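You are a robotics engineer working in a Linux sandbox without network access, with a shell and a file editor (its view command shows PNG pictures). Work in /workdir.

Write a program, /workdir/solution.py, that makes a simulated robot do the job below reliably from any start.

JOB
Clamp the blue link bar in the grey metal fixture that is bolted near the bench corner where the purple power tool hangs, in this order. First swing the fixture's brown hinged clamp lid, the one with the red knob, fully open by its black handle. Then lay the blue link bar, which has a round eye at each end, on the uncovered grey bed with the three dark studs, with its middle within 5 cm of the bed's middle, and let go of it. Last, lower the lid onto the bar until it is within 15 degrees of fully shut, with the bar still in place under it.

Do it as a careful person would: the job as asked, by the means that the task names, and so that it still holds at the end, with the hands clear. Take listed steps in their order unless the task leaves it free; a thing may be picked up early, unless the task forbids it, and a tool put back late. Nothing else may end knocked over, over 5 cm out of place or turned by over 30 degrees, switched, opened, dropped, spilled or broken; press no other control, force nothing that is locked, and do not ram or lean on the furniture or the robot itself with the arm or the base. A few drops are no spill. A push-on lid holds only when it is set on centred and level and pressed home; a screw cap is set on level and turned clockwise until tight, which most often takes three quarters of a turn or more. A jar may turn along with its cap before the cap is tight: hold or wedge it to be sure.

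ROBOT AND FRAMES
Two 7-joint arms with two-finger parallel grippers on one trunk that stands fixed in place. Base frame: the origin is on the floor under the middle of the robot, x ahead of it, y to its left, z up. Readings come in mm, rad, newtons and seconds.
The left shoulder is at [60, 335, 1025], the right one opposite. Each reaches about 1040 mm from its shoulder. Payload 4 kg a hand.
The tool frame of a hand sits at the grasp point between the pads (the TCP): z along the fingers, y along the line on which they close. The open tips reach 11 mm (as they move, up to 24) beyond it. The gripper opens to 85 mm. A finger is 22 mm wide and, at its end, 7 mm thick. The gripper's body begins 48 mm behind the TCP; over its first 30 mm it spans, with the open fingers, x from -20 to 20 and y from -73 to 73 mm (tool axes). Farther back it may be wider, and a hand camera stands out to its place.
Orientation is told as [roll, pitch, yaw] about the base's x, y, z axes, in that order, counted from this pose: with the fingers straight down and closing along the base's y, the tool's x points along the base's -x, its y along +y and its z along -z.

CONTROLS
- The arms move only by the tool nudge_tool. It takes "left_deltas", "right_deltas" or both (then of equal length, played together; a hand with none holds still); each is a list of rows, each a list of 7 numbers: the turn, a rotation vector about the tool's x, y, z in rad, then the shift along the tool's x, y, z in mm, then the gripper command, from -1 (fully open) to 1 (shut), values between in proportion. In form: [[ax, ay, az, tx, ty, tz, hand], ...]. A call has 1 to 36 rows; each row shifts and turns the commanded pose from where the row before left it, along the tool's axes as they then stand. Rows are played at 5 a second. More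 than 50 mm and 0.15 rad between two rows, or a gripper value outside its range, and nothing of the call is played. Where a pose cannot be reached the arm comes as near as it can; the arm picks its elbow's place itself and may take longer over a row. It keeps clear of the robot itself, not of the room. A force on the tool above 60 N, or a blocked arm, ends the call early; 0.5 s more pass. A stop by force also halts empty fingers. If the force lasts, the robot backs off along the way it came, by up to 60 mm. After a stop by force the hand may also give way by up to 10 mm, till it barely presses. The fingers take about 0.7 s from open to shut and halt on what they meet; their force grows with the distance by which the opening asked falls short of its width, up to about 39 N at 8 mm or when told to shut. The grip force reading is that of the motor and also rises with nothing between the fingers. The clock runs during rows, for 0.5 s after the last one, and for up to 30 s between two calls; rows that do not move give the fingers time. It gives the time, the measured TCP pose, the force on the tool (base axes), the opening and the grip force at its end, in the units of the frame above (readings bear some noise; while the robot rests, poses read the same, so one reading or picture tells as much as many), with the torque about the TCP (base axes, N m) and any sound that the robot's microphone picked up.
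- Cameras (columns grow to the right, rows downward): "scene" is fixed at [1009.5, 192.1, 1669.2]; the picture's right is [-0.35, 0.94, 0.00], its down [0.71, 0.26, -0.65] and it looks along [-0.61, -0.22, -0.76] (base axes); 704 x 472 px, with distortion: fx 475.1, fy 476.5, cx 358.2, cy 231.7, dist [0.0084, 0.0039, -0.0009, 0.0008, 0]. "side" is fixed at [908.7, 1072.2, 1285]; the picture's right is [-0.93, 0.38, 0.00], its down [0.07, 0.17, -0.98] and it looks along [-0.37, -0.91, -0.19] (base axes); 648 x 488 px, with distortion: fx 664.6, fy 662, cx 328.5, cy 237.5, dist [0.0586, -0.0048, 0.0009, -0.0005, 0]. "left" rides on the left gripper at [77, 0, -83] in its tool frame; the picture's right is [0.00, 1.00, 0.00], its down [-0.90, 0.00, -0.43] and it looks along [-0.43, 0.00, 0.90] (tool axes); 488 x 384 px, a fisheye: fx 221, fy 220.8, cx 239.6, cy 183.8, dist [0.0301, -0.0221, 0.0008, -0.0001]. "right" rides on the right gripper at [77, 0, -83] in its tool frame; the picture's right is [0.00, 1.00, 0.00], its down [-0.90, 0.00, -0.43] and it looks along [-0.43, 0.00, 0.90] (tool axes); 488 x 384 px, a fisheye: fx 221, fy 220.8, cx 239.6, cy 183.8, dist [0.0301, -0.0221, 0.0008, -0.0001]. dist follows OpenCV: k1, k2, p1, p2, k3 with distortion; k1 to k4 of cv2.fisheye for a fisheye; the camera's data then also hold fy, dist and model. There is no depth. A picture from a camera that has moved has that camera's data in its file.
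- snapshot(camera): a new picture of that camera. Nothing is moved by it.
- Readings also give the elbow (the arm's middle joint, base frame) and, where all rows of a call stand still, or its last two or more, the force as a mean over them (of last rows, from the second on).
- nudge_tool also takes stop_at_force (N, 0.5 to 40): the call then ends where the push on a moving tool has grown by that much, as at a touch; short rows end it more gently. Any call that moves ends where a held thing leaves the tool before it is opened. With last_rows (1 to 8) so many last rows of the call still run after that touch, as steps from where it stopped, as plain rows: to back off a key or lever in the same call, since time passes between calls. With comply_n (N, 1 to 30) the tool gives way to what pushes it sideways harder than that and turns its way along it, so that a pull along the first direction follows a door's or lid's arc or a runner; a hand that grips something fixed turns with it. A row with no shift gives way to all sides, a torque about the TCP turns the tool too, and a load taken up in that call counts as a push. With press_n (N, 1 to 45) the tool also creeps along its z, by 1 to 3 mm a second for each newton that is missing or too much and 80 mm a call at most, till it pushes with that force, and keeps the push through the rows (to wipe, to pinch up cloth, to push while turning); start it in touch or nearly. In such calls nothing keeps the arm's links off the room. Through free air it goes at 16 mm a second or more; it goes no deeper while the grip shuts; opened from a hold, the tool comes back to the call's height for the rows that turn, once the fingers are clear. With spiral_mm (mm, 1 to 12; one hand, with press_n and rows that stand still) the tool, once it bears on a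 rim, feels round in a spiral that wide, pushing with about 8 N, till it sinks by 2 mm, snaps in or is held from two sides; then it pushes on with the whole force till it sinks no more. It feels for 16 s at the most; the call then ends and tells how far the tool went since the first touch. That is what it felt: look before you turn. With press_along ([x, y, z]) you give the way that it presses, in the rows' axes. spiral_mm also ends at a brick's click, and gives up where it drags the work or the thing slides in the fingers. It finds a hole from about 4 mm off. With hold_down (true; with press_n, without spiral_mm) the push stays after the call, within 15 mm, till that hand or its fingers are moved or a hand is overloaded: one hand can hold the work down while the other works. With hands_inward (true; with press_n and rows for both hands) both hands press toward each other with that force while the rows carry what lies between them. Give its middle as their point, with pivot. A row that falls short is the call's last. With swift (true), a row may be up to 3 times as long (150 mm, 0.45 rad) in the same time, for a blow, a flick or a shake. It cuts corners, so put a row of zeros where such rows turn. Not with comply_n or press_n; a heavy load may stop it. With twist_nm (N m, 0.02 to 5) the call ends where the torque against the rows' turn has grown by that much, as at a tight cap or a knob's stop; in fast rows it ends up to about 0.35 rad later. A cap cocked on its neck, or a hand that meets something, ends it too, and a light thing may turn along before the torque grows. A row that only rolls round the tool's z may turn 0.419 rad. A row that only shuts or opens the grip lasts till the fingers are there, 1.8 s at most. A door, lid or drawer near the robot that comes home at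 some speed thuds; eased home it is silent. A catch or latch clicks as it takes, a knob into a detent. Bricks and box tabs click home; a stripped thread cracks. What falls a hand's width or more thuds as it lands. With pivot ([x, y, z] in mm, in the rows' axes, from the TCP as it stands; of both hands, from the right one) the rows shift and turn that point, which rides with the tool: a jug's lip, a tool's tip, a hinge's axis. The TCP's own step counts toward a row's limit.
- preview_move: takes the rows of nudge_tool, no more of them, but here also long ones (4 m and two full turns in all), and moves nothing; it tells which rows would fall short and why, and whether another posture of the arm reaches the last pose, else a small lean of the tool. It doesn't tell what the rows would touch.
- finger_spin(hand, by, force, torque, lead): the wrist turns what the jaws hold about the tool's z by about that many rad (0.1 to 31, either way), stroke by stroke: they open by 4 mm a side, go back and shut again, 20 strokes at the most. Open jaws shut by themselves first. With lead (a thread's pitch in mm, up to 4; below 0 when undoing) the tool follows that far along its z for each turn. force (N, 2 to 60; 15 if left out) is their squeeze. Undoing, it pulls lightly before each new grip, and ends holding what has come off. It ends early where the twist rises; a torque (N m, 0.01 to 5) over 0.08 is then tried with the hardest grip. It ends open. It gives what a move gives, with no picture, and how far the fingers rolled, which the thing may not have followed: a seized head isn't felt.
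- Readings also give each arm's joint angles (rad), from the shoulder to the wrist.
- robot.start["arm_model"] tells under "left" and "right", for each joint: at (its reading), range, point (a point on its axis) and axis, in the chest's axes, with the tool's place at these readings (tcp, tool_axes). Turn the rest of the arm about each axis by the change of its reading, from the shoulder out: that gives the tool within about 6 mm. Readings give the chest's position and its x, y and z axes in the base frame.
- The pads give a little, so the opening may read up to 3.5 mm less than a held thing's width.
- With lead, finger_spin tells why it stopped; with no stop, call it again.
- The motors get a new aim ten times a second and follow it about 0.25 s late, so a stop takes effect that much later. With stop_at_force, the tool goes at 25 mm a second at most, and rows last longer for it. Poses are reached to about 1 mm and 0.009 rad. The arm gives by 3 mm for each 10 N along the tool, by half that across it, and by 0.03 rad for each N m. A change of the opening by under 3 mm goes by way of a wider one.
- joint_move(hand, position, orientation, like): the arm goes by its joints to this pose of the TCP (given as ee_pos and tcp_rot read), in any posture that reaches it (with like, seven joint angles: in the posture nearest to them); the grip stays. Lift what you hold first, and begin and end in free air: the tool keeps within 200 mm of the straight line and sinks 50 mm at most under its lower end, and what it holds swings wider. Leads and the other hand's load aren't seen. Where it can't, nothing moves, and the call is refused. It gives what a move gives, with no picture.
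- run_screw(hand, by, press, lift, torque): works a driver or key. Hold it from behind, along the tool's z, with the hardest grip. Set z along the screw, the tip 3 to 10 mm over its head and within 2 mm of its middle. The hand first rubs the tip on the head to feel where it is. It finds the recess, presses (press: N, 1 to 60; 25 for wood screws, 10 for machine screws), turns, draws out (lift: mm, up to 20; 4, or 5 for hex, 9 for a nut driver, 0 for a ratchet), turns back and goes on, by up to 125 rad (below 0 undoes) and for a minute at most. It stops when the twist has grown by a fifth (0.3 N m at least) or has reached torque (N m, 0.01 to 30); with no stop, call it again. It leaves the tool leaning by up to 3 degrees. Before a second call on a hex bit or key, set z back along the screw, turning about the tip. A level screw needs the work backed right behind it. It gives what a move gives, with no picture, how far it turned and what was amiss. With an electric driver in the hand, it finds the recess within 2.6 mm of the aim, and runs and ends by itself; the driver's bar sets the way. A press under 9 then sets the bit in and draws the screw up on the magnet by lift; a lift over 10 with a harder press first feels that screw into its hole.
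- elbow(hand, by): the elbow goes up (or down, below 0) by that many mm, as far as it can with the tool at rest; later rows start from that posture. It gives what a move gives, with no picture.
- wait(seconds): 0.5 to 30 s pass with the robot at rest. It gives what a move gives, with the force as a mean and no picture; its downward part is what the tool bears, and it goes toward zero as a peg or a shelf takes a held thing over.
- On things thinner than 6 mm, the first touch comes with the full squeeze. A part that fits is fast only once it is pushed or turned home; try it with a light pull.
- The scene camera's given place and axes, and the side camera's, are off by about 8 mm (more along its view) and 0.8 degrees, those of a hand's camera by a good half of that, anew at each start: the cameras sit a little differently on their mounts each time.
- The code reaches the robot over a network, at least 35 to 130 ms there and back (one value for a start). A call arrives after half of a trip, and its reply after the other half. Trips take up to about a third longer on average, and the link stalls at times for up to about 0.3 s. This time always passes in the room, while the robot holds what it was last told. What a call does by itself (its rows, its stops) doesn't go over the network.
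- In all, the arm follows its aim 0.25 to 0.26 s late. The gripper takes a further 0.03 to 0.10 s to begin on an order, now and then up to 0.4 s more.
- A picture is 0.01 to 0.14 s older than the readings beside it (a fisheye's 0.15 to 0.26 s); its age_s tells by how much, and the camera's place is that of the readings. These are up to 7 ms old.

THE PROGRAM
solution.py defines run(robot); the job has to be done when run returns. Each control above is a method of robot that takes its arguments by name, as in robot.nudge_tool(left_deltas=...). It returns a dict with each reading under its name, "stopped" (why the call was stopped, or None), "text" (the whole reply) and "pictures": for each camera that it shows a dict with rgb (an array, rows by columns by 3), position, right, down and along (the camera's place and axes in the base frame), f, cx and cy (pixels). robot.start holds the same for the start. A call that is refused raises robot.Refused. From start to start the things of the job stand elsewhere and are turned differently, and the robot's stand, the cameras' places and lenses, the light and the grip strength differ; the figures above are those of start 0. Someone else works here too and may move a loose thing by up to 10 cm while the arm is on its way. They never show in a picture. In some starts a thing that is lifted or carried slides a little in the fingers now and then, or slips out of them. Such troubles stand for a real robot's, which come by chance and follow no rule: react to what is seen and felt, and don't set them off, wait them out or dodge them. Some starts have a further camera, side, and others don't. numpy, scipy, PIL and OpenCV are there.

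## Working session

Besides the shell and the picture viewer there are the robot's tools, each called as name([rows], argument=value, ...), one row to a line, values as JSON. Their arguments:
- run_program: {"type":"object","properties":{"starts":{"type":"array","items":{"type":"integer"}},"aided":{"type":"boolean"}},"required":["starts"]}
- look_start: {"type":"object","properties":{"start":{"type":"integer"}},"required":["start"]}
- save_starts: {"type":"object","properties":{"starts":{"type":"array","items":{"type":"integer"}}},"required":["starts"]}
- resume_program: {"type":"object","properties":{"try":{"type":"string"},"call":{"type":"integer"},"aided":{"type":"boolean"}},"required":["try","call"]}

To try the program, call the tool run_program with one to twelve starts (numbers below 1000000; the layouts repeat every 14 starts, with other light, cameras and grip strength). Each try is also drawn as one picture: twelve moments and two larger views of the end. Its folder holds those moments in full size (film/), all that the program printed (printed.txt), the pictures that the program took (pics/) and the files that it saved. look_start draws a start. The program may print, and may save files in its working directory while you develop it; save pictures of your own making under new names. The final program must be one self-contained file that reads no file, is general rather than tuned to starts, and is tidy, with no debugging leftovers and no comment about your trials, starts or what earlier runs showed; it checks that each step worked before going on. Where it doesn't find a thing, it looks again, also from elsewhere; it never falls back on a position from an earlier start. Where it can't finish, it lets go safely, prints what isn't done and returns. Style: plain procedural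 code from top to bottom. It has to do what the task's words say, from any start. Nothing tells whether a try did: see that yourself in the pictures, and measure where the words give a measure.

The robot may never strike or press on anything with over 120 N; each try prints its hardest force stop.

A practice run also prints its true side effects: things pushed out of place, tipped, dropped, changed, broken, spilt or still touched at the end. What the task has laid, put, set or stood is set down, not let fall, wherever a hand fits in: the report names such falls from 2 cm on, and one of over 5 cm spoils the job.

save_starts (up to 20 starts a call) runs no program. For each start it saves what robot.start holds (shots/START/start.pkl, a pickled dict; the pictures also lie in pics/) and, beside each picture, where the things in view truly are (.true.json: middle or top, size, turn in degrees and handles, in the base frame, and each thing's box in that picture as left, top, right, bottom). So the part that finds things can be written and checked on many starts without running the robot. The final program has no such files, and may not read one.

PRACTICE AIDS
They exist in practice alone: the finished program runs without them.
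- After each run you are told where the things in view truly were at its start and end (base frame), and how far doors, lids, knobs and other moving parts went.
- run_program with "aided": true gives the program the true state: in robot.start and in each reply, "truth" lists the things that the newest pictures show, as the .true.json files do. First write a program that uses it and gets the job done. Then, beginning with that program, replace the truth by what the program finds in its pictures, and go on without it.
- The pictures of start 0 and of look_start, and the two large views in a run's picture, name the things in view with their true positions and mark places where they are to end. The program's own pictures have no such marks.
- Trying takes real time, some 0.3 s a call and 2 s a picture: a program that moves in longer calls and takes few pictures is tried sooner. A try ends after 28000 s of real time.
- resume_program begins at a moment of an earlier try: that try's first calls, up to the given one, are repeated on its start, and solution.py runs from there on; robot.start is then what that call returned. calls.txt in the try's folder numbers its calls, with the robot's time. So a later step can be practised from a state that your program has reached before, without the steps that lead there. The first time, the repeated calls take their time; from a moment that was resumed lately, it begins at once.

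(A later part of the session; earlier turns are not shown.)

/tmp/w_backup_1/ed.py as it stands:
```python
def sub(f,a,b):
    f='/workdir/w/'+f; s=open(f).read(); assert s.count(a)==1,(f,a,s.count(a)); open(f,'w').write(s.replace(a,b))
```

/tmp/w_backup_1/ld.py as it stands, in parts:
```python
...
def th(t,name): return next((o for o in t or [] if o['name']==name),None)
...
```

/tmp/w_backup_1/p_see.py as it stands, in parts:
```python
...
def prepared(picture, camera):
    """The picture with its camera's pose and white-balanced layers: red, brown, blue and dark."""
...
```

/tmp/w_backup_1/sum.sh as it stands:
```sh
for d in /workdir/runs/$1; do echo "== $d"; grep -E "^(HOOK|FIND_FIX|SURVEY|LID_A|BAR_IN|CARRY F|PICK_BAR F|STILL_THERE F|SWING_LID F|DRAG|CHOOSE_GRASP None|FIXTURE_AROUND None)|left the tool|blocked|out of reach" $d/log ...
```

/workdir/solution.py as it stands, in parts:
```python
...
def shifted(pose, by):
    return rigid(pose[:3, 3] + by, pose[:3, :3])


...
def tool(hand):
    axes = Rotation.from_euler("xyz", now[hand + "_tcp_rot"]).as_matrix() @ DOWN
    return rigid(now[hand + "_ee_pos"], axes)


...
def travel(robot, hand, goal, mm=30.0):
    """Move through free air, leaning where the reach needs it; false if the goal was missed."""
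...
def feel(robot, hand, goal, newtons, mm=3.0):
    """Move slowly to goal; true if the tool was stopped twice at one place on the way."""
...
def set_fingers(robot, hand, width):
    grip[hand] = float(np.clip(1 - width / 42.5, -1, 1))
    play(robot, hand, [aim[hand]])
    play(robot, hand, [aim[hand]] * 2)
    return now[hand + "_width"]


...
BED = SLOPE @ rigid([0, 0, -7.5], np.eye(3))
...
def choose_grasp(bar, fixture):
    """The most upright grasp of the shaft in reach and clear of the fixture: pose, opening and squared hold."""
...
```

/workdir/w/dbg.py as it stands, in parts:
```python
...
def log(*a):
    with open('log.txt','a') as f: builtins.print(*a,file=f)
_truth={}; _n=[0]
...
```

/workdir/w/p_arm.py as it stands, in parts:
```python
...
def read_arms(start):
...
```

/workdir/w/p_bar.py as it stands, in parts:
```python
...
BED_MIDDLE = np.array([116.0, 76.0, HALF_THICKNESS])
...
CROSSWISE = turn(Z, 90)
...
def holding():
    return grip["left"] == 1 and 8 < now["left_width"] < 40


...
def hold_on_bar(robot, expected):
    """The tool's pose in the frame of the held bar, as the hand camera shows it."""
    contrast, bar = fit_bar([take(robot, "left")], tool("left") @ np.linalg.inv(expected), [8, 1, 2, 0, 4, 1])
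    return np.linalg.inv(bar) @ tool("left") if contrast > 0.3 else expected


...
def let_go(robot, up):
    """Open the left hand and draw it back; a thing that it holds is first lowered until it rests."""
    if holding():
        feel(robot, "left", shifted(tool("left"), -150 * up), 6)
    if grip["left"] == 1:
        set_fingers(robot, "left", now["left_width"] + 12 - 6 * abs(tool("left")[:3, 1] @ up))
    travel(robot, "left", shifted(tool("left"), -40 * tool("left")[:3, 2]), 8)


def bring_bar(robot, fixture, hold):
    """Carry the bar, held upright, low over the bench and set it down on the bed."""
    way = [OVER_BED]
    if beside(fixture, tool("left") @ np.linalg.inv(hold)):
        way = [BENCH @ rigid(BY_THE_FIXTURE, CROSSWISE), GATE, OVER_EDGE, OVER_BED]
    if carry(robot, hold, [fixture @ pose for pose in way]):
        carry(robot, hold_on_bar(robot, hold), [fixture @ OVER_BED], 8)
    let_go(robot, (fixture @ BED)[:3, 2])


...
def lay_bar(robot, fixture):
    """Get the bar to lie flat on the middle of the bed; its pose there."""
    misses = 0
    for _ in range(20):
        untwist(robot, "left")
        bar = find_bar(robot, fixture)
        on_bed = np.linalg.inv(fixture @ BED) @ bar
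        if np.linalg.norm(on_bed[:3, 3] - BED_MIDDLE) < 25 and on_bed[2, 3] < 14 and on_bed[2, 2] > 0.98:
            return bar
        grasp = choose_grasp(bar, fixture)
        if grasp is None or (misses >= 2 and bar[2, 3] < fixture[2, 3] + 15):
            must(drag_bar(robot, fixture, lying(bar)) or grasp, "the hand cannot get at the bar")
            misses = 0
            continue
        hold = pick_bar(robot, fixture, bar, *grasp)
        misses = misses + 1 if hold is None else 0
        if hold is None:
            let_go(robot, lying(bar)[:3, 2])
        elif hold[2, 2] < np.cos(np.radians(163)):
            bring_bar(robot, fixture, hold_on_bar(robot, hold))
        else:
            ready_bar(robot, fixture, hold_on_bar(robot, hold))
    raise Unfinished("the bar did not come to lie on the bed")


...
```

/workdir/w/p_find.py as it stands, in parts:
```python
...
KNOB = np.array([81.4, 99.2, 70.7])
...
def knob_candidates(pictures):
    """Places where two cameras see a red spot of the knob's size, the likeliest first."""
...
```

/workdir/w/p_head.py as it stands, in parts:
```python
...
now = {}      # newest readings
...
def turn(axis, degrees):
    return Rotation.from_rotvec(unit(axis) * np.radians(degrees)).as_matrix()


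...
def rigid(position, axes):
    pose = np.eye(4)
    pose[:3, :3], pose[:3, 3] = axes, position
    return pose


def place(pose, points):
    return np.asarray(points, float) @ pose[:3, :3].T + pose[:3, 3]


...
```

```bash
cd /workdir && cat w/mk.sh; cat w/t7.py; ls shots; for i in $(seq 0 19); do ls shots/$i/pics | tr '\n' ' '; echo; done; ls runs | tail -30
```

```text
cd /workdir
cat w/p_head.py w/p_arm.py w/p_plan.py w/p_see.py w/p_find.py w/p_lid.py w/p_bar.py > solution.py
[ "$1" = final ] || cat w/dbg.py >> solution.py
python3 -c "import solution" && rm -rf __pycache__
exec(open('/workdir/w/ld.py').read())
import json
for s in range(20):
    st=pickle.load(open(f'shots/{s}/start.pkl','rb')); now.update(st); read_arms(st)
    tr=[]
    for f in glob.glob(f'shots/{s}/**/*.true.json',recursive=True):
        j=json.load(open(f)); tr+= j if isinstance(j,list) else j.get('things',j)
    F=rigid(th(tr,'near fixture clamp')['pivot'],turn(Z,-45))
    t=time.time()
    P={k:prepared(p,k) for k,p in st['pictures'].items()}
    c=knob_candidates(list(P.values()))
    t1=time.time()
    b=th(tr,'link arm')
    con,Q=match_bar(P['scene'],F@BENCH@rigid([150,380,0],np.eye(3)),300)
    print(s,len(P),[(x-place(F,KNOB)).round().tolist() for x in c],round(t1-t,1),'bar',round(con,2),(Q[:3,3]+7*Z-b['centre']).round(),round(wrap(angle_about(Z,X,Q[:3,0])-b['yaw'])),round(time.time()-t1,1))
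0
1
10
11
12
13
14
15
16
17
18
19
2
3
4
5
6
7
8
9
000_left.json 000_left.png 000_left.true.json 000_right.json 000_right.png 000_right.true.json 000_scene.json 000_scene.png 000_scene.true.json 000_side.json 000_side.png 000_side.true.json 
000_left.json 000_left.png 000_left.true.json 000_right.json 000_right.png 000_right.true.json 000_scene.json 000_scene.png 000_scene.true.json 000_side.json 000_side.png 000_side.true.json 
000_left.json 000_left.png 000_left.true.json 000_right.json 000_right.png 000_right.true.json 000_scene.json 000_scene.png 000_scene.true.json 000_side.json 000_side.png 000_side.true.json 
000_left.json 000_left.png 000_left.true.json 000_right.json 000_right.png 000_right.true.json 000_scene.json 000_scene.png 000_scene.true.json 000_side.json 000_side.png 000_side.true.json 
000_left.json 000_left.png 000_left.true.json 000_right.json 000_right.png 000_right.true.json 000_scene.json 000_scene.png 000_scene.true.json 000_side.json 000_side.png 000_side.true.json 
000_left.json 000_left.png 000_left.true.json 000_right.json 000_right.png 000_right.true.json 000_scene.json 000_scene.png 000_scene.true.json 000_side.json 000_side.png 000_side.true.json 
000_left.json 000_left.png 000_left.true.json 000_right.json 000_right.png 000_right.true.json 000_scene.json 000_scene.png 000_scene.true.json 000_side.json 000_side.png 000_side.true.json 
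000_left.json 000_left.png 000_left.true.json 000_right.json 000_right.png 000_right.true.json 000_scene.json 000_scene.png 000_scene.true.json 000_side.json 000_side.png 000_side.true.json 
000_left.json 000_left.png 000_left.true.json 000_right.json 000_right.png 000_right.true.json 000_scene.json 000_scene.png 000_scene.true.json 000_side.json 000_side.png 000_side.true.json 
000_left.json 000_left.png 000_left.true.json 000_right.json 000_right.png 000_right.true.json 000_scene.json 000_scene.png 000_scene.true.json 000_side.json 000_side.png 000_side.true.json 
000_left.json 000_left.png 000_left.true.json 000_right.json 000_right.png 000_right.true.json 000_scene.json 000_scene.png 000_scene.true.json 000_side.json 000_side.png 000_side.true.json 
000_left.json 000_left.png 000_left.true.json 000_right.json 000_right.png 000_right.true.json 000_scene.json 000_scene.png 000_scene.true.json 000_side.json 000_side.png 000_side.true.json 
000_left.json 000_left.png 000_left.true.json 000_right.json 000_right.png 000_right.true.json 000_scene.json 000_scene.png 000_scene.true.json 000_side.json 000_side.png 000_side.true.json 
000_left.json 000_left.png 000_left.true.json 000_right.json 000_right.png 000_right.true.json 000_scene.json 000_scene.png 000_scene.true.json 000_side.json 000_side.png 000_side.true.json 
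000_left.json 000_left.png 000_left.true.json 000_right.json 000_right.png 000_right.true.json 000_scene.json 000_scene.png 000_scene.true.json 000_side.json 000_side.png 000_side.true.json 
000_left.json 000_left.png 000_left.true.json 000_right.json 000_right.png 000_right.true.json 000_scene.json 000_scene.png 000_scene.true.json 000_side.json 000_side.png 000_side.true.json 
000_left.json 000_left.png 000_left.true.json 000_right.json 000_right.png 000_right.true.json 000_scene.json 000_scene.png 000_scene.true.json 000_side.json 000_side.png 000_side.true.json 
000_left.json 000_left.png 000_left.true.json 000_right.json 000_right.png 000_right.true.json 000_scene.json 000_scene.png 000_scene.true.json 000_side.json 000_side.png 000_side.true.json 
000_left.json 000_left.png 000_left.true.json 000_right.json 000_right.png 000_right.true.json 000_scene.json 000_scene.png 000_scene.true.json 000_side.json 000_side.png 000_side.true.json 
000_left.json 000_left.png 000_left.true.json 000_right.json 000_right.png 000_right.true.json 000_scene.json 000_scene.png 000_scene.true.json 000_side.json 000_side.png 000_side.true.json 
007_start12
007_start7
008_start102
008_start104
008_start106
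008_start107
008_start111
008_start114
009_start106
010_start106
010_start3
011_start106
011_start5
012_start104
012_start5
013_start5
014_start3
014_start5
015_start201
015_start202
015_start203
015_start204
015_start205
015_start206
015_start207
015_start208
015_start209
015_start210
015_start211
015_start212
```

```bash
cd /workdir && cat w/ld.py; cat > w/t16.py <<'EOF'
exec(open('/workdir/w/ld.py').read())
import json
for s in range(20):
    st=pickle.load(open(f'shots/{s}/start.pkl','rb')); now.update(st); read_arms(st)
    tr=[]
    for f in glob.glob(f'shots/{s}/**/*.true.json',recursive=True):
        j=json.load(open(f)); tr+= j if isinstance(j,list) else j.get('things',j)
    F=rigid(th(tr,'near fixture clamp')['pivot'],turn(Z,-45))
    P={k:prepared(p,k) for k,p in st['pictures'].items() if k!='side'}
    c=knob_candidates(list(P.values()))
    print(s,{k:p.get('model') for k,p in P.items()},[(x-place(F,KNOB)).round().tolist() for x in c], F[:3,3].round())
EOF
python3 w/t16.py; for d in runs/015_*; do ls $d/pics | grep -c side; done | tr '\n' ' '
```

```text
import pickle,glob,os,time
exec(open('/workdir/w/p_head.py').read()); exec(open('/workdir/w/p_arm.py').read()); exec(open('/workdir/w/p_plan.py').read()); exec(open('/workdir/w/p_see.py').read())
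if os.path.exists('/workdir/w/p_find.py'): exec(open('/workdir/w/p_find.py').read())
RUNS=['004_start0','005_start0','005_start3','006_start1','006_start5','006_start7','006_start10','006_start11','006_start12']
def LD(r,n):
    d=pickle.load(open(f'/workdir/runs/{r}/{n}.pkl','rb'))
    cam='right' if n[0] in 'afg' else 'scene' if n[0]=='s' else 'left'
    p=prepared(d['pic'],cam); p['truth']=d['truth']; p['tool']=d['tool']; p['now']=d['now']; return p
def th(t,name): return next((o for o in t or [] if o['name']==name),None)
def FF(r): return rigid(th(pickle.load(open(f'/workdir/runs/{r}/a1.pkl','rb'))['truth'],'near fixture clamp')['pivot'],turn(Z,-45))
np.set_printoptions(precision=2,suppress=True,linewidth=170)
def LP(r,n,usemount=False):
    d=pickle.load(open(f'/workdir/runs/{r}/p{n:03d}.pkl','rb'))
    mount.clear()
    if usemount: mount.update(d['mount'])
    p=prepared(d['pic'],d['cam']); p['truth']=d['truth']; p['tool']=d['tool']; return p
def snaps(r): return [int(f[-7:-4]) for f in sorted(glob.glob(f'/workdir/runs/{r}/p[0-9]*.pkl'))]
def FP(r):
    for n in snaps(r):
        t=th(pickle.load(open(f'/workdir/runs/{r}/p{n:03d}.pkl','rb'))['truth'],'near fixture clamp')
        if t: return rigid(t['pivot'],turn(Z,-45))
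0 {'scene': 'radial', 'right': 'fisheye', 'left': 'fisheye'} [[6.0, 4.0, -3.0]] [506. -71. 942.]
1 {'scene': 'radial', 'right': 'fisheye', 'left': 'fisheye'} [[-6.0, 1.0, -1.0]] [506.  -1. 942.]
2 {'scene': 'radial', 'right': 'fisheye', 'left': 'fisheye'} [[-6.0, -11.0, 4.0]] [470. -36. 942.]
3 {'scene': 'radial', 'right': 'fisheye', 'left': 'fisheye'} [[-3.0, -5.0, 0.0]] [400. -36. 942.]
4 {'scene': 'radial', 'right': 'fisheye', 'left': 'fisheye'} [[-12.0, -8.0, 14.0]] [435.  -1. 942.]
5 {'scene': 'radial', 'right': 'fisheye', 'left': 'fisheye'} [] [506. -71. 942.]
6 {'scene': 'radial', 'right': 'fisheye', 'left': 'fisheye'} [] [506. -71. 942.]
7 {'scene': 'radial', 'right': 'fisheye', 'left': 'fisheye'} [[-7.0, 2.0, -1.0]] [506. -71. 942.]
8 {'scene': 'radial', 'right': 'fisheye', 'left': 'fisheye'} [[5.0, 3.0, 1.0]] [470. -36. 942.]
9 {'scene': 'radial', 'right': 'fisheye', 'left': 'fisheye'} [[1.0, 1.0, 2.0]] [470. -36. 942.]
10 {'scene': 'radial', 'right': 'fisheye', 'left': 'fisheye'} [[12.0, -7.0, -9.0], [-31.0, -525.0, -198.0]] [506.  -1. 942.]
11 {'scene': 'radial', 'right': 'fisheye', 'left': 'fisheye'} [[9.0, 2.0, -7.0]] [470. -36. 942.]
12 {'scene': 'radial', 'right': 'fisheye', 'left': 'fisheye'} [] [470. -36. 942.]
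13 {'scene': 'radial', 'right': 'fisheye', 'left': 'fisheye'} [[3.0, 1.0, -3.0]] [506. -71. 942.]
14 {'scene': 'radial', 'right': 'fisheye', 'left': 'fisheye'} [[-2.0, 1.0, 5.0]] [506. -71. 942.]
15 {'scene': 'radial', 'right': 'fisheye', 'left': 'fisheye'} [[-6.0, -4.0, -2.0]] [506.  -1. 942.]
16 {'scene': 'radial', 'right': 'fisheye', 'left': 'fisheye'} [[-4.0, -2.0, -1.0]] [470. -36. 942.]
17 {'scene': 'radial', 'right': 'fisheye', 'left': 'fisheye'} [[-8.0, -5.0, -5.0]] [400. -36. 942.]
18 {'scene': 'radial', 'right': 'fisheye', 'left': 'fisheye'} [[0.0, -3.0, -1.0]] [435.  -1. 942.]
19 {'scene': 'radial', 'right': 'fisheye', 'left': 'fisheye'} [[-5.0, -1.0, 3.0]] [506. -71. 942.]
2 2 2 2 2 2 2 2 2 2 2 2 
```

```bash
cd /workdir && cat w/dbg.py; grep -n -i -E "carry|stop|slip|left the|fell" runs/015_start210/log.txt | head -80; cat runs/015_start210/printed.txt | tail -20
```

```text
# ==== DEBUG WRAPPER
import pickle, builtins
def log(*a):
    with open('log.txt','a') as f: builtins.print(*a,file=f)
_truth={}; _n=[0]
class _Proxy:
    def __init__(s,r): s.r=r; s.start=r.start; s.Refused=r.Refused; s.note(r.start)
    def note(s,r):
        for o in r.get('truth') or []: _truth[o['name']]=o
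    def nudge_tool(s,**k):
        r=s.r.nudge_tool(**k); s.note(r); _n[0]+=1
        hand='left' if 'left_deltas' in k else 'right'; p=np.array(r[hand+'_ee_pos'])
        if 'F' in _truth: p=place(np.linalg.inv(_truth['F']),p)
        ex=[l[:110] for l in r['text'].split('\n') if not l.startswith(('left_','right_','chest','time')) and 'joints allow' not in l]
        log(f"  #{_n[0]} {hand[0]}{len(k[hand+'_deltas'])} t{r['time']} p{p.round(1).tolist()} F{r[hand+'_contact_force']} w{r[hand+'_width']} j{np.degrees(r[hand+'_joint angles'][4:]).round().astype(int).tolist()}",k.get('stop_at_force',''),ex or '')
        return r
    def joint_move(s,**k):
        _n[0]+=1; r=s.r.joint_move(**k); log('JOINT_MOVE',np.degrees(r[k['hand']+'_joint angles']).round(),r['stopped']); return r
    def wait(s,**k):
        _n[0]+=1; return s.r.wait(**k)
    def snapshot(s,camera):
        r=s.r.snapshot(camera=camera); s.note(r); _n[0]+=1
        pickle.dump({'pic':r['pictures'][camera],'cam':camera,'truth':r.get('truth'),'mount':dict(mount),'tool':tool(camera) if camera in arm else None},open(f'p{_n[0]:03d}.pkl','wb'))
        log(f'  #{_n[0]} snap',camera); return r
def _show(v):
    if isinstance(v,np.ndarray) and v.shape==(4,4):
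        s=f"[{v[:3,3].round(1).tolist()} yaw{angle_about(Z,X,v[:3,0]):.1f} tilt{np.degrees(np.arccos(min(1,abs(v[2,2])))):.1f}]"
        if 'F' in _truth: s+=f"F{place(np.linalg.inv(_truth['F']),v[:3,3]).round().tolist()}"
        return s
    if isinstance(v,(tuple,list)): return '('+', '.join(_show(x) for x in v)+')'
    if isinstance(v,dict): return 'pic'
    if isinstance(v,np.ndarray): return str(v.round(1).tolist())
    if isinstance(v,(float,np.floating)): return f'{v:.2f}'
    return str(v)
def _wrap(name,extra=None):
    f=globals()[name]
    def g(*a,**k):
        v=f(*a,**k)
        if name=='find_fixture': _truth['F']=v
        log(name.upper(),_show(v),extra() if extra else ''); return v
    globals()[name]=g
def _t(n,*keys):
    return lambda: 'TRUE '+str([_truth.get(n,{}).get(k) for k in keys]) if n in _truth else ''
for _f in ('knob_candidates','fixture_around','choose_grasp','pick_bar','carry','swing_lid','lower_lid','hold_on_bar','still_there','drag_bar','ready_bar'):
    if _f in globals(): _wrap(_f)
_wrap('survey',lambda: str({k:(v[:3,3].round(1).tolist(),Rotation.from_matrix(v[:3,:3]).as_rotvec(degrees=True).round(2).tolist()) for k,v in mount.items()}))
_wrap('find_fixture',_t('near fixture clamp','pivot'))
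_wrap('lid_angle',_t('near fixture clamp','now'))
_wrap('bar_in',_t('link arm','centre','yaw','tilt'))
_run=run
def run(robot): _run(_Proxy(robot))
34:  #35 r12 t57.0 p[-105.5, 3.7, 38.4] F[0.2, -1.9, -0.1] w29.6 j[57, 96, 44] 11 ['stopped in row 12 (right hand): the force on the tool changed by as much as was asked; the commanded pose now ']
35:  #36 r12 t58.8 p[-105.2, 3.7, 37.6] F[-0.5, 1.1, 0.4] w29.6 j[58, 97, 43] 11 ['stopped in row 6 (right hand): the force on the tool changed by as much as was asked; the commanded pose now l']
74:  #80 l12 t123.9 p[-14.4, 286.5, -21.8] F[-0.7, 0.1, 0.7] w38.1 j[-9, 86, -54] 4 ['stopped in row 12 (left hand): the force on the tool changed by as much as was asked; the commanded pose now l']
75:  #81 l3 t125.0 p[-14.7, 286.4, -21.8] F[-0.1, 0.2, 1.3] w38.1 j[-9, 86, -54] 4 ['stopped in row 3 (left hand): the force on the tool changed by as much as was asked; the commanded pose now li']
83:CARRY True 
89:CARRY False 
117:CARRY True 
123:CARRY True 
124:  #126 l36 t178.1 p[26.9, 290.3, -11.6] F[-0.1, 1.6, -0.8] w21.3 j[-39, 0, 12] 6 ['stopped in row 10 (left hand): the force on the tool changed by as much as was asked; the commanded pose now l']
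125:  #127 l36 t179.3 p[26.6, 290.2, -12.5] F[-0.9, 0.1, 1.4] w21.3 j[-39, 0, 12] 6 ['stopped in row 3 (left hand): the force on the tool changed by as much as was asked; the commanded pose now li']
154:CARRY True 
160:CARRY True 
161:  #161 l36 t226.6 p[34.5, 297.1, -10.4] F[0.0, -0.1, 0.0] w14.1 j[12, 58, 22] 6 ['stopped in row 10 (left hand): the force on the tool changed by as much as was asked; the commanded pose now l']
162:  #162 l36 t228.0 p[34.3, 297.2, -11.7] F[0.0, 0.0, -0.7] w14.1 j[12, 58, 23] 6 ['stopped in row 4 (left hand): the force on the tool changed by as much as was asked; the commanded pose now li']
191:CARRY True 
195:  #194 l6 t265.0 p[47.3, 281.7, 19.3] F[-1.2, -0.3, -0.1] w0.2 j[38, 92, -11]  ['stopped in row 6 (left hand): the held thing left the tool; the commanded pose is now the measured one']
196:CARRY False 
225:CARRY True 
230:  #227 l8 t305.9 p[43.1, 296.7, 10.6] F[0.3, -0.5, 0.0] w0.0 j[13, 86, -5]  ['stopped in row 8 (left hand): the held thing left the tool; the commanded pose is now the measured one']
231:CARRY False 
260:CARRY True 
266:CARRY True 
267:  #261 l36 t349.8 p[39.8, 298.2, -10.7] F[-1.3, 0.5, 0.6] w21.4 j[3, 92, 2] 6 ['stopped in row 10 (left hand): the force on the tool changed by as much as was asked; the commanded pose now l']
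268:  #262 l36 t351.0 p[39.8, 298.2, -10.8] F[-0.8, -0.8, 1.1] w21.4 j[3, 92, 3] 6 ['stopped in row 3 (left hand): the force on the tool changed by as much as was asked; the commanded pose now li']
307:CARRY True 
313:CARRY True 
314:  #309 l36 t414.2 p[21.8, 285.8, -16.1] F[-0.1, -0.3, 0.4] w13.8 j[7, 67, 3] 6 ['stopped in row 12 (left hand): the force on the tool changed by as much as was asked; the commanded pose now l']
315:  #310 l36 t415.5 p[21.4, 286.2, -16.3] F[-0.5, 0.1, 1.0] w13.8 j[7, 67, 3] 6 ['stopped in row 4 (left hand): the force on the tool changed by as much as was asked; the commanded pose now li']
337:  #333 l12 t448.6 p[44.4, 283.5, -19.9] F[-0.8, -0.7, 1.2] w37.5 j[34, 78, -12] 4 ['stopped in row 12 (left hand): the force on the tool changed by as much as was asked; the commanded pose now l']
338:  #334 l3 t449.7 p[45.7, 283.7, -19.8] F[-1.2, 0.5, 0.3] w37.5 j[34, 78, -12] 4 ['stopped in row 3 (left hand): the force on the tool changed by as much as was asked; the commanded pose now li']
346:CARRY True 
354:CARRY True 
358:CARRY True 
359:  #351 l36 t471.1 p[106.0, 87.7, 59.0] F[-0.4, -0.3, 0.7] w21.1 j[29, 65, -97] 6 ['stopped in row 15 (left hand): the force on the tool changed by as much as was asked; the commanded pose now l']
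360:  #352 l36 t472.3 p[106.5, 88.0, 59.4] F[-0.5, 0.9, 0.0] w21.1 j[29, 66, -97] 6 ['stopped in row 3 (left hand): the force on the tool changed by as much as was asked; the commanded pose now li']
390:  #385 r12 t527.1 p[46.3, 4.1, 102.6] F[-0.2, -0.1, 1.0] w29.2 j[-8, 107, 108] 11 ['stopped in row 6 (right hand): the force on the tool changed by as much as was asked; the commanded pose now l']
391:  #386 r12 t529.8 p[54.0, 3.8, 99.0] F[-3.8, -1.2, 1.9] w29.2 j[-11, 111, 108] 11 ['stopped in row 11 (right hand): the force on the tool changed by as much as was asked; the commanded pose now ']
392:  #387 r12 t531.7 p[55.5, 3.9, 98.2] F[-0.5, 2.4, -0.1] w29.2 j[-14, 113, 107] 11 ['stopped in row 7 (right hand): the force on the tool changed by as much as was asked; the commanded pose now l']
Done: the lid rests on the bar, about 2 degrees from fully shut.
```

```bash
cd /workdir && sed -n 76,126p runs/015_start210/log.txt | cut -c1-230
```

```text
  #82 l1 t125.8 p[-14.7, 286.4, -18.2] F[0.5, 0.2, -0.1] w38.1 j[-9, 87, -54]  
  #84 snap left
STILL_THERE True 
  #85 l1 t128.4 p[-14.7, 286.4, -18.5] F[0.4, 0.0, -0.8] w21.1 j[-9, 87, -54]  
  #86 l2 t129.4 p[-14.7, 286.4, -18.5] F[-0.3, 0.2, -0.6] w21.1 j[-9, 87, -54]  
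  #87 l2 t130.3 p[-16.1, 286.8, 5.0] F[0.3, -0.4, -0.3] w21.1 j[-9, 91, -54]  
  #88 l1 t131.1 p[-14.8, 286.7, 6.9] F[-0.6, 0.1, -0.3] w21.1 j[-9, 91, -54]  
CARRY True 
PICK_BAR [[10.0, 0.0, 17.9] yaw-0.0 tilt0.0]F[-400.0, -301.0, -926.0] 
  #90 snap left
HOLD_ON_BAR [[8.8, 0.5, 17.1] yaw0.6 tilt0.1]F[-402.0, -301.0, -927.0] 
  #91 l3 t133.7 p[45.7, 287.1, 7.9] F[-0.4, 0.1, -0.5] w21.1 j[-10, 93, -62]  
  #92 l4 t135.1 p[59.4, 271.7, 72.3] F[0.5, -0.3, -1.2] w0.1 j[-15, 74, -58]  
CARRY False 
  #93 l1 t136.1 p[59.4, 271.9, 72.2] F[-0.3, -0.1, -0.5] w11.8 j[-16, 74, -58]  
  #94 l2 t137.0 p[59.5, 271.8, 72.2] F[0.6, 0.2, 0.5] w11.8 j[-16, 74, -58]  
  #95 l6 t138.8 p[46.3, 272.1, 110.7] F[0.3, 0.7, 0.2] w11.8 j[-15, 78, -59]  
  #97 snap left
  #98 l11 t143.2 p[26.6, 300.7, 90.1] F[0.3, -0.6, -0.2] w11.8 j[-12, 94, 12]  
  #100 snap left
  #101 l4 t146.0 p[53.5, 238.2, 94.5] F[-0.7, 0.6, -0.7] w11.8 j[6, 92, -6]  
  #103 snap left
  #104 l5 t149.2 p[21.5, 298.2, 87.7] F[0.3, -0.2, 0.1] w11.8 j[-14, 84, 8]  
  #106 snap left
BAR_IN [[775.6, 68.2, 916.1] yaw31.1 tilt8.5]F[92.0, 289.0, -28.0] 
CHOOSE_GRASP ([[777.3, 71.0, 938.1] yaw31.8 tilt19.0]F[91.0, 293.0, -6.0], 38.00, [[6.1, 0.0, 19.6] yaw-0.0 tilt10.0]F[-403.0, -304.0, -925.0]) 
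  #107 l1 t154.5 p[21.8, 297.8, 87.8] F[-0.3, 0.0, 0.2] w38.3 j[-14, 84, 8]  
  #108 l2 t155.5 p[21.8, 297.8, 87.8] F[0.4, 0.9, 1.0] w38.3 j[-14, 84, 8]  
  #109 l8 t157.9 p[89.7, 291.6, 64.4] F[0.2, -0.8, 1.9] w38.3 j[-2, 84, -53]  
  #111 snap left
STILL_THERE True 
  #112 l5 t160.9 p[91.9, 290.3, 16.0] F[0.0, 0.3, 0.1] w38.3 j[-2, 83, -53]  
  #114 snap left
STILL_THERE True 
  #115 l7 t164.3 p[92.2, 292.9, -4.4] F[0.2, 1.0, 0.1] w38.3 j[-2, 79, -53] 4 
  #117 snap left
STILL_THERE True 
  #118 l1 t167.0 p[92.3, 292.8, -4.2] F[-0.7, -0.4, 0.1] w21.3 j[-2, 79, -53]  
  #119 l2 t168.2 p[92.3, 292.8, -4.2] F[0.4, 0.6, 0.2] w21.3 j[-2, 79, -53]  
  #120 l2 t169.2 p[88.6, 289.2, 19.6] F[-0.6, 0.1, -1.1] w21.3 j[-2, 82, -53]  
  #121 l1 t170.1 p[92.2, 287.5, 21.2] F[0.7, 0.8, -0.5] w21.3 j[-2, 83, -53]  
CARRY True 
PICK_BAR [[6.1, -0.0, -21.3] yaw0.0 tilt10.0]F[-403.0, -304.0, -966.0] 
  #123 snap left
HOLD_ON_BAR [[6.2, -0.4, -22.7] yaw0.1 tilt9.8]F[-403.0, -304.0, -967.0] 
  #124 l3 t172.8 p[45.7, 286.7, 18.7] F[0.2, -0.3, -0.3] w21.3 j[-4, 92, -50]  
  #125 l10 t175.5 p[26.0, 289.9, 11.0] F[0.6, -0.4, -2.0] w21.3 j[-41, 4, 10]  
CARRY True 
  #126 l36 t178.1 p[26.9, 290.3, -11.6] F[-0.1, 1.6, -0.8] w21.3 j[-39, 0, 12] 6 ['stopped in row 10 (left hand): the force on the tool changed by as much as was asked; the commanded pose now l']
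  #127 l36 t179.3 p[26.6, 290.2, -12.5] F[-0.9, 0.1, 1.4] w21.3 j[-39, 0, 12] 6 ['stopped in row 3 (left hand): the force on the tool changed by as much as was asked; the commanded pose now li']
  #128 l1 t180.2 p[27.1, 290.6, -12.6] F[0.0, 0.4, 0.5] w27.8 j[-40, 1, 11]  
```

```bash
cd /workdir && bash w/mk.sh && cat >> solution.py <<'EOF'
_run2=run
def run(robot):
    robot.start["pictures"].pop("side",None)
    _run2(robot)
EOF
python3 -c "import solution"; rm -rf __pycache__
```

```text
(no output)
```

run_program(starts=[5,6,12])

```text
start 5: the program ran to its end; ended at 225 s after 147 calls; force stops 0; side effects: none; picture: runs/016_start5/film.png
truly, at the start (base frame, mm): near fixture clamp middle [589.0, -75.0, 988.0], turned to -0.0 degrees (shut 0.0, open 95.0); link arm middle [731.0, 81.0, 907.0], turned 137.0 degrees; near fixture middle [641.0, -85.0, 970.0], turned -45.0 degrees; purple nutrunner bit middle [316.0, -244.0, 889.0], turned to 0.0 degrees (shut 0.0, open 360.0); near fixture swing stop middle [747.0, -59.0, 1043.0], turned to -90.0 degrees (shut -90.0, open 0.0); angle nutrunner middle [471.0, -400.0, 826.0], turned -45.0 degrees; sensor lead middle [729.0, -163.0, 931.0]; purple nutrunner trigger middle [558.0, -487.0, 857.0], turned to -0.0 degrees (shut 0.0, open 8.0)
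truly, at the end (base frame, mm): near fixture clamp middle [587.0, -73.0, 991.0], turned to 2.9 degrees (shut 0.0, open 95.0); link arm middle [643.0, -86.0, 981.0], turned 45.0 degrees; near fixture middle [641.0, -85.0, 970.0], turned -45.0 degrees; purple nutrunner bit middle [316.0, -244.0, 889.0], turned to 0.0 degrees (shut 0.0, open 360.0); angle nutrunner middle [471.0, -400.0, 826.0], turned -45.0 degrees; purple nutrunner trigger middle [558.0, -487.0, 857.0], turned to -0.0 degrees (shut 0.0, open 8.0)
truly, parts that move: near fixture clamp turns from 0 (shut) to 95 (open) degrees: -0 at the start, -0 to 95 on the way, 2.9 at the end; purple nutrunner bit turns from 0 (shut) to 360 (open) degrees: 0 at the start, 0 to 0 on the way, 0 at the end; near fixture swing stop turns from -90 (shut) to 0 (open) degrees: -90 at the start, -90 to -90 on the way, -90 at the end; purple nutrunner trigger turns from 0 (shut) to 8 (open) degrees: -0 at the start, -0 to -0 on the way, -0 at the end; blue link arm bush slides from 0 (shut) to 10 (open) mm: 0 at the start, 0 to 0 on the way, 0 at the end
Done: the lid rests on the bar, about 4 degrees from fully shut.

start 6: the program ran to its end; ended at 277 s after 181 calls; force stops 0; side effects: none; picture: runs/016_start6/film.png
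truly, at the start (base frame, mm): near fixture clamp middle [589.0, -75.0, 988.0], turned to -0.0 degrees (shut 0.0, open 95.0); link arm middle [688.0, 130.0, 907.0], turned -17.0 degrees; near fixture middle [641.0, -86.0, 970.0], turned -45.0 degrees; purple nutrunner bit middle [316.0, -244.0, 889.0], turned to 0.0 degrees (shut 0.0, open 360.0); angle nutrunner middle [471.0, -400.0, 826.0], turned -45.0 degrees; near fixture swing stop middle [747.0, -59.0, 1043.0], turned to -90.0 degrees (shut -90.0, open 0.0); sensor lead middle [729.0, -163.0, 931.0]; blue link arm bush middle [729.0, 118.0, 920.0], slid to 0.0 (shut 0.0, open 10.0); purple nutrunner trigger middle [558.0, -487.0, 857.0], turned to -0.0 degrees (shut 0.0, open 8.0)
truly, at the end (base frame, mm): near fixture clamp middle [587.0, -73.0, 991.0], turned to 2.9 degrees (shut 0.0, open 95.0); link arm middle [641.0, -89.0, 981.0], turned 45.0 degrees; near fixture middle [641.0, -86.0, 970.0], turned -45.0 degrees; purple nutrunner bit middle [316.0, -244.0, 889.0], turned to 0.0 degrees (shut 0.0, open 360.0); angle nutrunner middle [471.0, -400.0, 826.0], turned -45.0 degrees; purple nutrunner trigger middle [558.0, -487.0, 857.0], turned to -0.0 degrees (shut 0.0, open 8.0)
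truly, parts that move: near fixture clamp turns from 0 (shut) to 95 (open) degrees: -0 at the start, -0 to 95 on the way, 2.9 at the end; purple nutrunner bit turns from 0 (shut) to 360 (open) degrees: 0 at the start, 0 to 0 on the way, 0 at the end; near fixture swing stop turns from -90 (shut) to 0 (open) degrees: -90 at the start, -90 to -90 on the way, -90 at the end; blue link arm bush slides from 0 (shut) to 10 (open) mm: 0 at the start, 0 to 0 on the way, 0 at the end; purple nutrunner trigger turns from 0 (shut) to 8 (open) degrees: -0 at the start, -0 to -0 on the way, -0 at the end
Done: the lid rests on the bar, about 3 degrees from fully shut.

start 12: the program ran to its end; ended at 286 s after 184 calls; force stops 0; side effects: none; picture: runs/016_start12/film.png
truly, at the start (base frame, mm): near fixture clamp middle [554.0, -39.0, 988.0], turned to -0.0 degrees (shut 0.0, open 95.0); link arm middle [883.0, 236.0, 907.0], turned -132.0 degrees; near fixture middle [606.0, -50.0, 970.0], turned -45.0 degrees; purple nutrunner bit middle [280.0, -209.0, 889.0], turned to 0.0 degrees (shut 0.0, open 360.0); near fixture swing stop middle [712.0, -23.0, 1043.0], turned to -90.0 degrees (shut -90.0, open 0.0); sensor lead middle [694.0, -128.0, 931.0]; angle nutrunner middle [436.0, -365.0, 826.0], turned -45.0 degrees; purple nutrunner trigger middle [523.0, -452.0, 857.0], turned to -0.0 degrees (shut 0.0, open 8.0)
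truly, at the end (base frame, mm): near fixture clamp middle [552.0, -38.0, 991.0], turned to 2.9 degrees (shut 0.0, open 95.0); link arm middle [607.0, -52.0, 982.0], turned 45.0 degrees; near fixture middle [606.0, -50.0, 970.0], turned -45.0 degrees; purple nutrunner bit middle [280.0, -209.0, 889.0], turned to 0.0 degrees (shut 0.0, open 360.0); angle nutrunner middle [436.0, -365.0, 826.0], turned -45.0 degrees; purple nutrunner trigger middle [523.0, -452.0, 857.0], turned to -0.0 degrees (shut 0.0, open 8.0)
truly, parts that move: near fixture clamp turns from 0 (shut) to 95 (open) degrees: -0 at the start, -0 to 95 on the way, 2.9 at the end; purple nutrunner bit turns from 0 (shut) to 360 (open) degrees: 0 at the start, 0 to 0 on the way, 0 at the end; near fixture swing stop turns from -90 (shut) to 0 (open) degrees: -90 at the start, -90 to -90 on the way, -90 at the end; purple nutrunner trigger turns from 0 (shut) to 8 (open) degrees: -0 at the start, -0 to -0 on the way, -0 at the end; blue link arm bush slides from 0 (shut) to 10 (open) mm: 0 at the start, 0 to 0 on the way, 0 at the end
Done: the lid rests on the bar, about 4 degrees from fully shut.
```

```bash
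cd /workdir && cat w/hook.py; cat w/ed.py; cat w/sum.sh; for s in 5 6 12; do grep -E "^[A-Z]" runs/016_start$s/log.txt | head -5 | cut -c1-200; done; grep -c "left the tool" runs/016_*/log.txt; grep -c "CARRY False" runs/016_*/log.txt
```

```text
# ==== TEST HOOK: release the bar at chosen points, then let the program recover
_lay=lay_bar
def lay_bar(robot,fixture):
    bar=_lay(robot,fixture)
    bench,bed=fixture@BENCH,fixture@BED
    for sc in SCEN:
        try:
            hold=pick_bar(robot,fixture,bar,*choose_grasp(bar,fixture))
            if hold is None: log('HOOK no pick'); let_go(robot,Z); bar=_lay(robot,fixture); continue
            hold=hold_on_bar(robot,hold)
            path=[fixture@p for p in (OVER_BED,OVER_EDGE,GATE)]
            if np.isscalar(sc):
                k=int(sc); f=sc-k
                way=path[:k+1]+[shifted(path[k],f*(path[k+1][:3,3]-path[k][:3,3]))]
            else:
                way=path+[bench@rigid([45,280,sc[3]],turn(Z,sc[2])),bench@rigid([sc[0],sc[1],sc[3]],turn(Z,sc[2]))]
            ok=carry(robot,hold,way)
            set_fingers(robot,'left',40)
            robot.snapshot(camera='scene')
            t=_truth['link arm']
            log('HOOK drop',sc,ok,place(np.linalg.inv(fixture),way[-1][:3,3]).round(),'->',place(np.linalg.inv(fixture),t['centre']).round(),t['yaw']+45,t['tilt'])
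            travel(robot,'left',shifted(tool('left'),40*bed[:3,2]),8)
            bar=_lay(robot,fixture); log('HOOK recovered')
        except Unfinished as e:
            log('HOOK FAILED',e); raise
    return bar
def sub(f,a,b):
    f='/workdir/w/'+f; s=open(f).read(); assert s.count(a)==1,(f,a,s.count(a)); open(f,'w').write(s.replace(a,b))
for d in /workdir/runs/$1; do echo "== $d"; grep -E "^(HOOK|FIND_FIX|SURVEY|LID_A|BAR_IN|CARRY F|PICK_BAR N|READY|STILL_THERE F|SWING_LID F|DRAG|CHOOSE_GRASP None|FIXTURE_AROUND None)" $d/log.txt | sed -E "s/\{.*//; s/\.0\b//g; s/, /,/g; s/F\[-?0,-?0,-?0\]//" | grep -v "READY\|SURV" | sed -E "s,BAR_IN \[\[[^]]*\] ,B ,; s,TRUE \[\[[^]]*\]\,,T ," | cut -c1-90 | head -${2:-40}; echo "slips $(grep -c "left the tool" $d/log.txt) blocked $(grep -c blocked $d/log.txt) reach $(grep -c "out of reach" $d/log.txt) leant $(grep -c leant $d/log.txt)"; done
KNOB_CANDIDATES () 
KNOB_CANDIDATES ([644.4, -58.5, 996.6]) 
FIXTURE_AROUND [[508.5, -74.4, 924.2] yaw-45.0 tilt0.0] 
SURVEY [[505.3, -72.4, 942.2] yaw-44.7 tilt0.0] {'right': ([0.5, 1.1, -1.9], [0.05, 0.03, 0.07])}
FIND_FIXTURE [[505.3, -72.4, 942.2] yaw-44.7 tilt0.0]F[0.0, 0.0, 0.0] 
KNOB_CANDIDATES () 
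KNOB_CANDIDATES ([636.4, -57.5, 1007.1], [597.8, -573.8, 816.3]) 
FIXTURE_AROUND [[504.9, -62.6, 936.0] yaw-50.0 tilt0.0] 
SURVEY [[505.5, -70.8, 943.0] yaw-45.1 tilt0.0] {'right': ([1.5, -0.6, 3.2], [0.13, 0.18, 0.08])}
FIND_FIXTURE [[505.5, -70.8, 943.0] yaw-45.1 tilt0.0]F[0.0, 0.0, 0.0] 
KNOB_CANDIDATES () 
KNOB_CANDIDATES ([601.7, -3.9, 1011.8]) 
FIXTURE_AROUND [[467.3, -29.7, 940.3] yaw-45.0 tilt0.0] 
SURVEY [[469.7, -36.7, 942.6] yaw-44.8 tilt0.0] {'right': ([-0.5, 3.8, 3.0], [-0.48, -0.05, -0.07])}
FIND_FIXTURE [[469.7, -36.7, 942.6] yaw-44.8 tilt0.0]F[0.0, 0.0, 0.0] 
runs/016_start12/log.txt:0
runs/016_start5/log.txt:0
runs/016_start6/log.txt:1
runs/016_start12/log.txt:0
runs/016_start5/log.txt:0
runs/016_start6/log.txt:1
```

```bash
cd /workdir && cp -r w /tmp/w_backup_2 && cat > /tmp/e.py <<'EOF'
exec(open('/workdir/w/ed.py').read())
sub('p_bar.py','''    """Open the left hand and draw it back; a thing that it holds is first lowered until it rests."""
    if holding():
        feel(robot, "left", shifted(tool("left"), -150 * up), 6)
''','''    """Lower what the left hand holds until it rests, open the hand and draw it back; true if it set a thing down."""
    set_down = holding() and feel(robot, "left", shifted(tool("left"), -150 * up), 6) and holding()
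''')
sub('p_bar.py','''    travel(robot, "left", shifted(tool("left"), -40 * tool("left")[:3, 2]), 8)
''','''    travel(robot, "left", shifted(tool("left"), -40 * tool("left")[:3, 2]), 8)
    return set_down
''')
sub('p_bar.py','''    """Carry the bar, held upright, low over the bench and set it down on the bed."""''','''    """Carry the bar, held upright, low over the bench and set it down on the bed; false if it was lost."""''')
sub('p_bar.py','''    let_go(robot, (fixture @ BED)[:3, 2])
''','''    return let_go(robot, (fixture @ BED)[:3, 2])
''')
sub('p_bar.py','''    misses = 0
    for _ in range(20):''','''    misses, fallen = 0, False
    for _ in range(24):''')
sub('p_bar.py','''        if np.linalg.norm(on_bed[:3, 3] - BED_MIDDLE) < 25 and on_bed[2, 3] < 14 and on_bed[2, 2] > 0.98:
            return bar
        grasp = choose_grasp(bar, fixture)
''','''        in_place = np.linalg.norm(on_bed[:3, 3] - BED_MIDDLE) < 25 and on_bed[2, 3] < 14 and on_bed[2, 2] > 0.98
        # A bar that has fallen into its place is taken up once more and set down.
        grasp = choose_grasp(bar, fixture) if not in_place or (fallen and misses < 3) else None
        if in_place and grasp is None:
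            return bar
''')
sub('p_bar.py','''        misses = misses + 1 if hold is None else 0
''','''        misses, fallen = misses + 1 if hold is None else 0, True
''')
sub('p_bar.py','''            bring_bar(robot, fixture, hold_on_bar(robot, hold))
''','''            fallen = not bring_bar(robot, fixture, hold_on_bar(robot, hold))
''')
EOF
python3 /tmp/e.py
for f in w/p_see.py w/p_find.py; do echo >> $f; done
cat > w/hook2.py <<'EOF'

# ==== TEST HOOK: the bar is released over the bed at chosen points
_carry=carry
_left=list(SCEN)
def carry(robot,hold,poses,mm=20.0):
    if mm==8 and _left:
        e,v,n=_left.pop(0)
        _carry(robot,hold,[_truth['F']@BED@rigid([e,v,n],CROSSWISE)],8)
        set_fingers(robot,'left',40); set_fingers(robot,'left',0)
        log('HOOK drop',e,v,n)
        return False
    return _carry(robot,hold,poses,mm)
EOF
bash w/mk.sh && (echo "SCEN=[(122,84,45),(128,70,30),(115,90,40)]"; cat w/hook2.py) >> solution.py && python3 -c "import solution"; rm -rf __pycache__; sed -n '/^def lay_bar/,/^# ----/p' w/p_bar.py
```

```text
def lay_bar(robot, fixture):
    """Get the bar to lie flat on the middle of the bed; its pose there."""
    misses, fallen = 0, False
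    for _ in range(24):
        untwist(robot, "left")
        bar = find_bar(robot, fixture)
        on_bed = np.linalg.inv(fixture @ BED) @ bar
        in_place = np.linalg.norm(on_bed[:3, 3] - BED_MIDDLE) < 25 and on_bed[2, 3] < 14 and on_bed[2, 2] > 0.98
        # A bar that has fallen into its place is taken up once more and set down.
        grasp = choose_grasp(bar, fixture) if not in_place or (fallen and misses < 3) else None
        if in_place and grasp is None:
            return bar
        if grasp is None or (misses >= 2 and bar[2, 3] < fixture[2, 3] + 15):
            must(drag_bar(robot, fixture, lying(bar)) or grasp, "the hand cannot get at the bar")
            misses = 0
            continue
        hold = pick_bar(robot, fixture, bar, *grasp)
        misses, fallen = misses + 1 if hold is None else 0, True
        if hold is None:
            let_go(robot, lying(bar)[:3, 2])
        elif hold[2, 2] < np.cos(np.radians(163)):
            fallen = not bring_bar(robot, fixture, hold_on_bar(robot, hold))
        else:
            ready_bar(robot, fixture, hold_on_bar(robot, hold))
    raise Unfinished("the bar did not come to lie on the bed")


# ---------------------------------------------------------------- the job
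```

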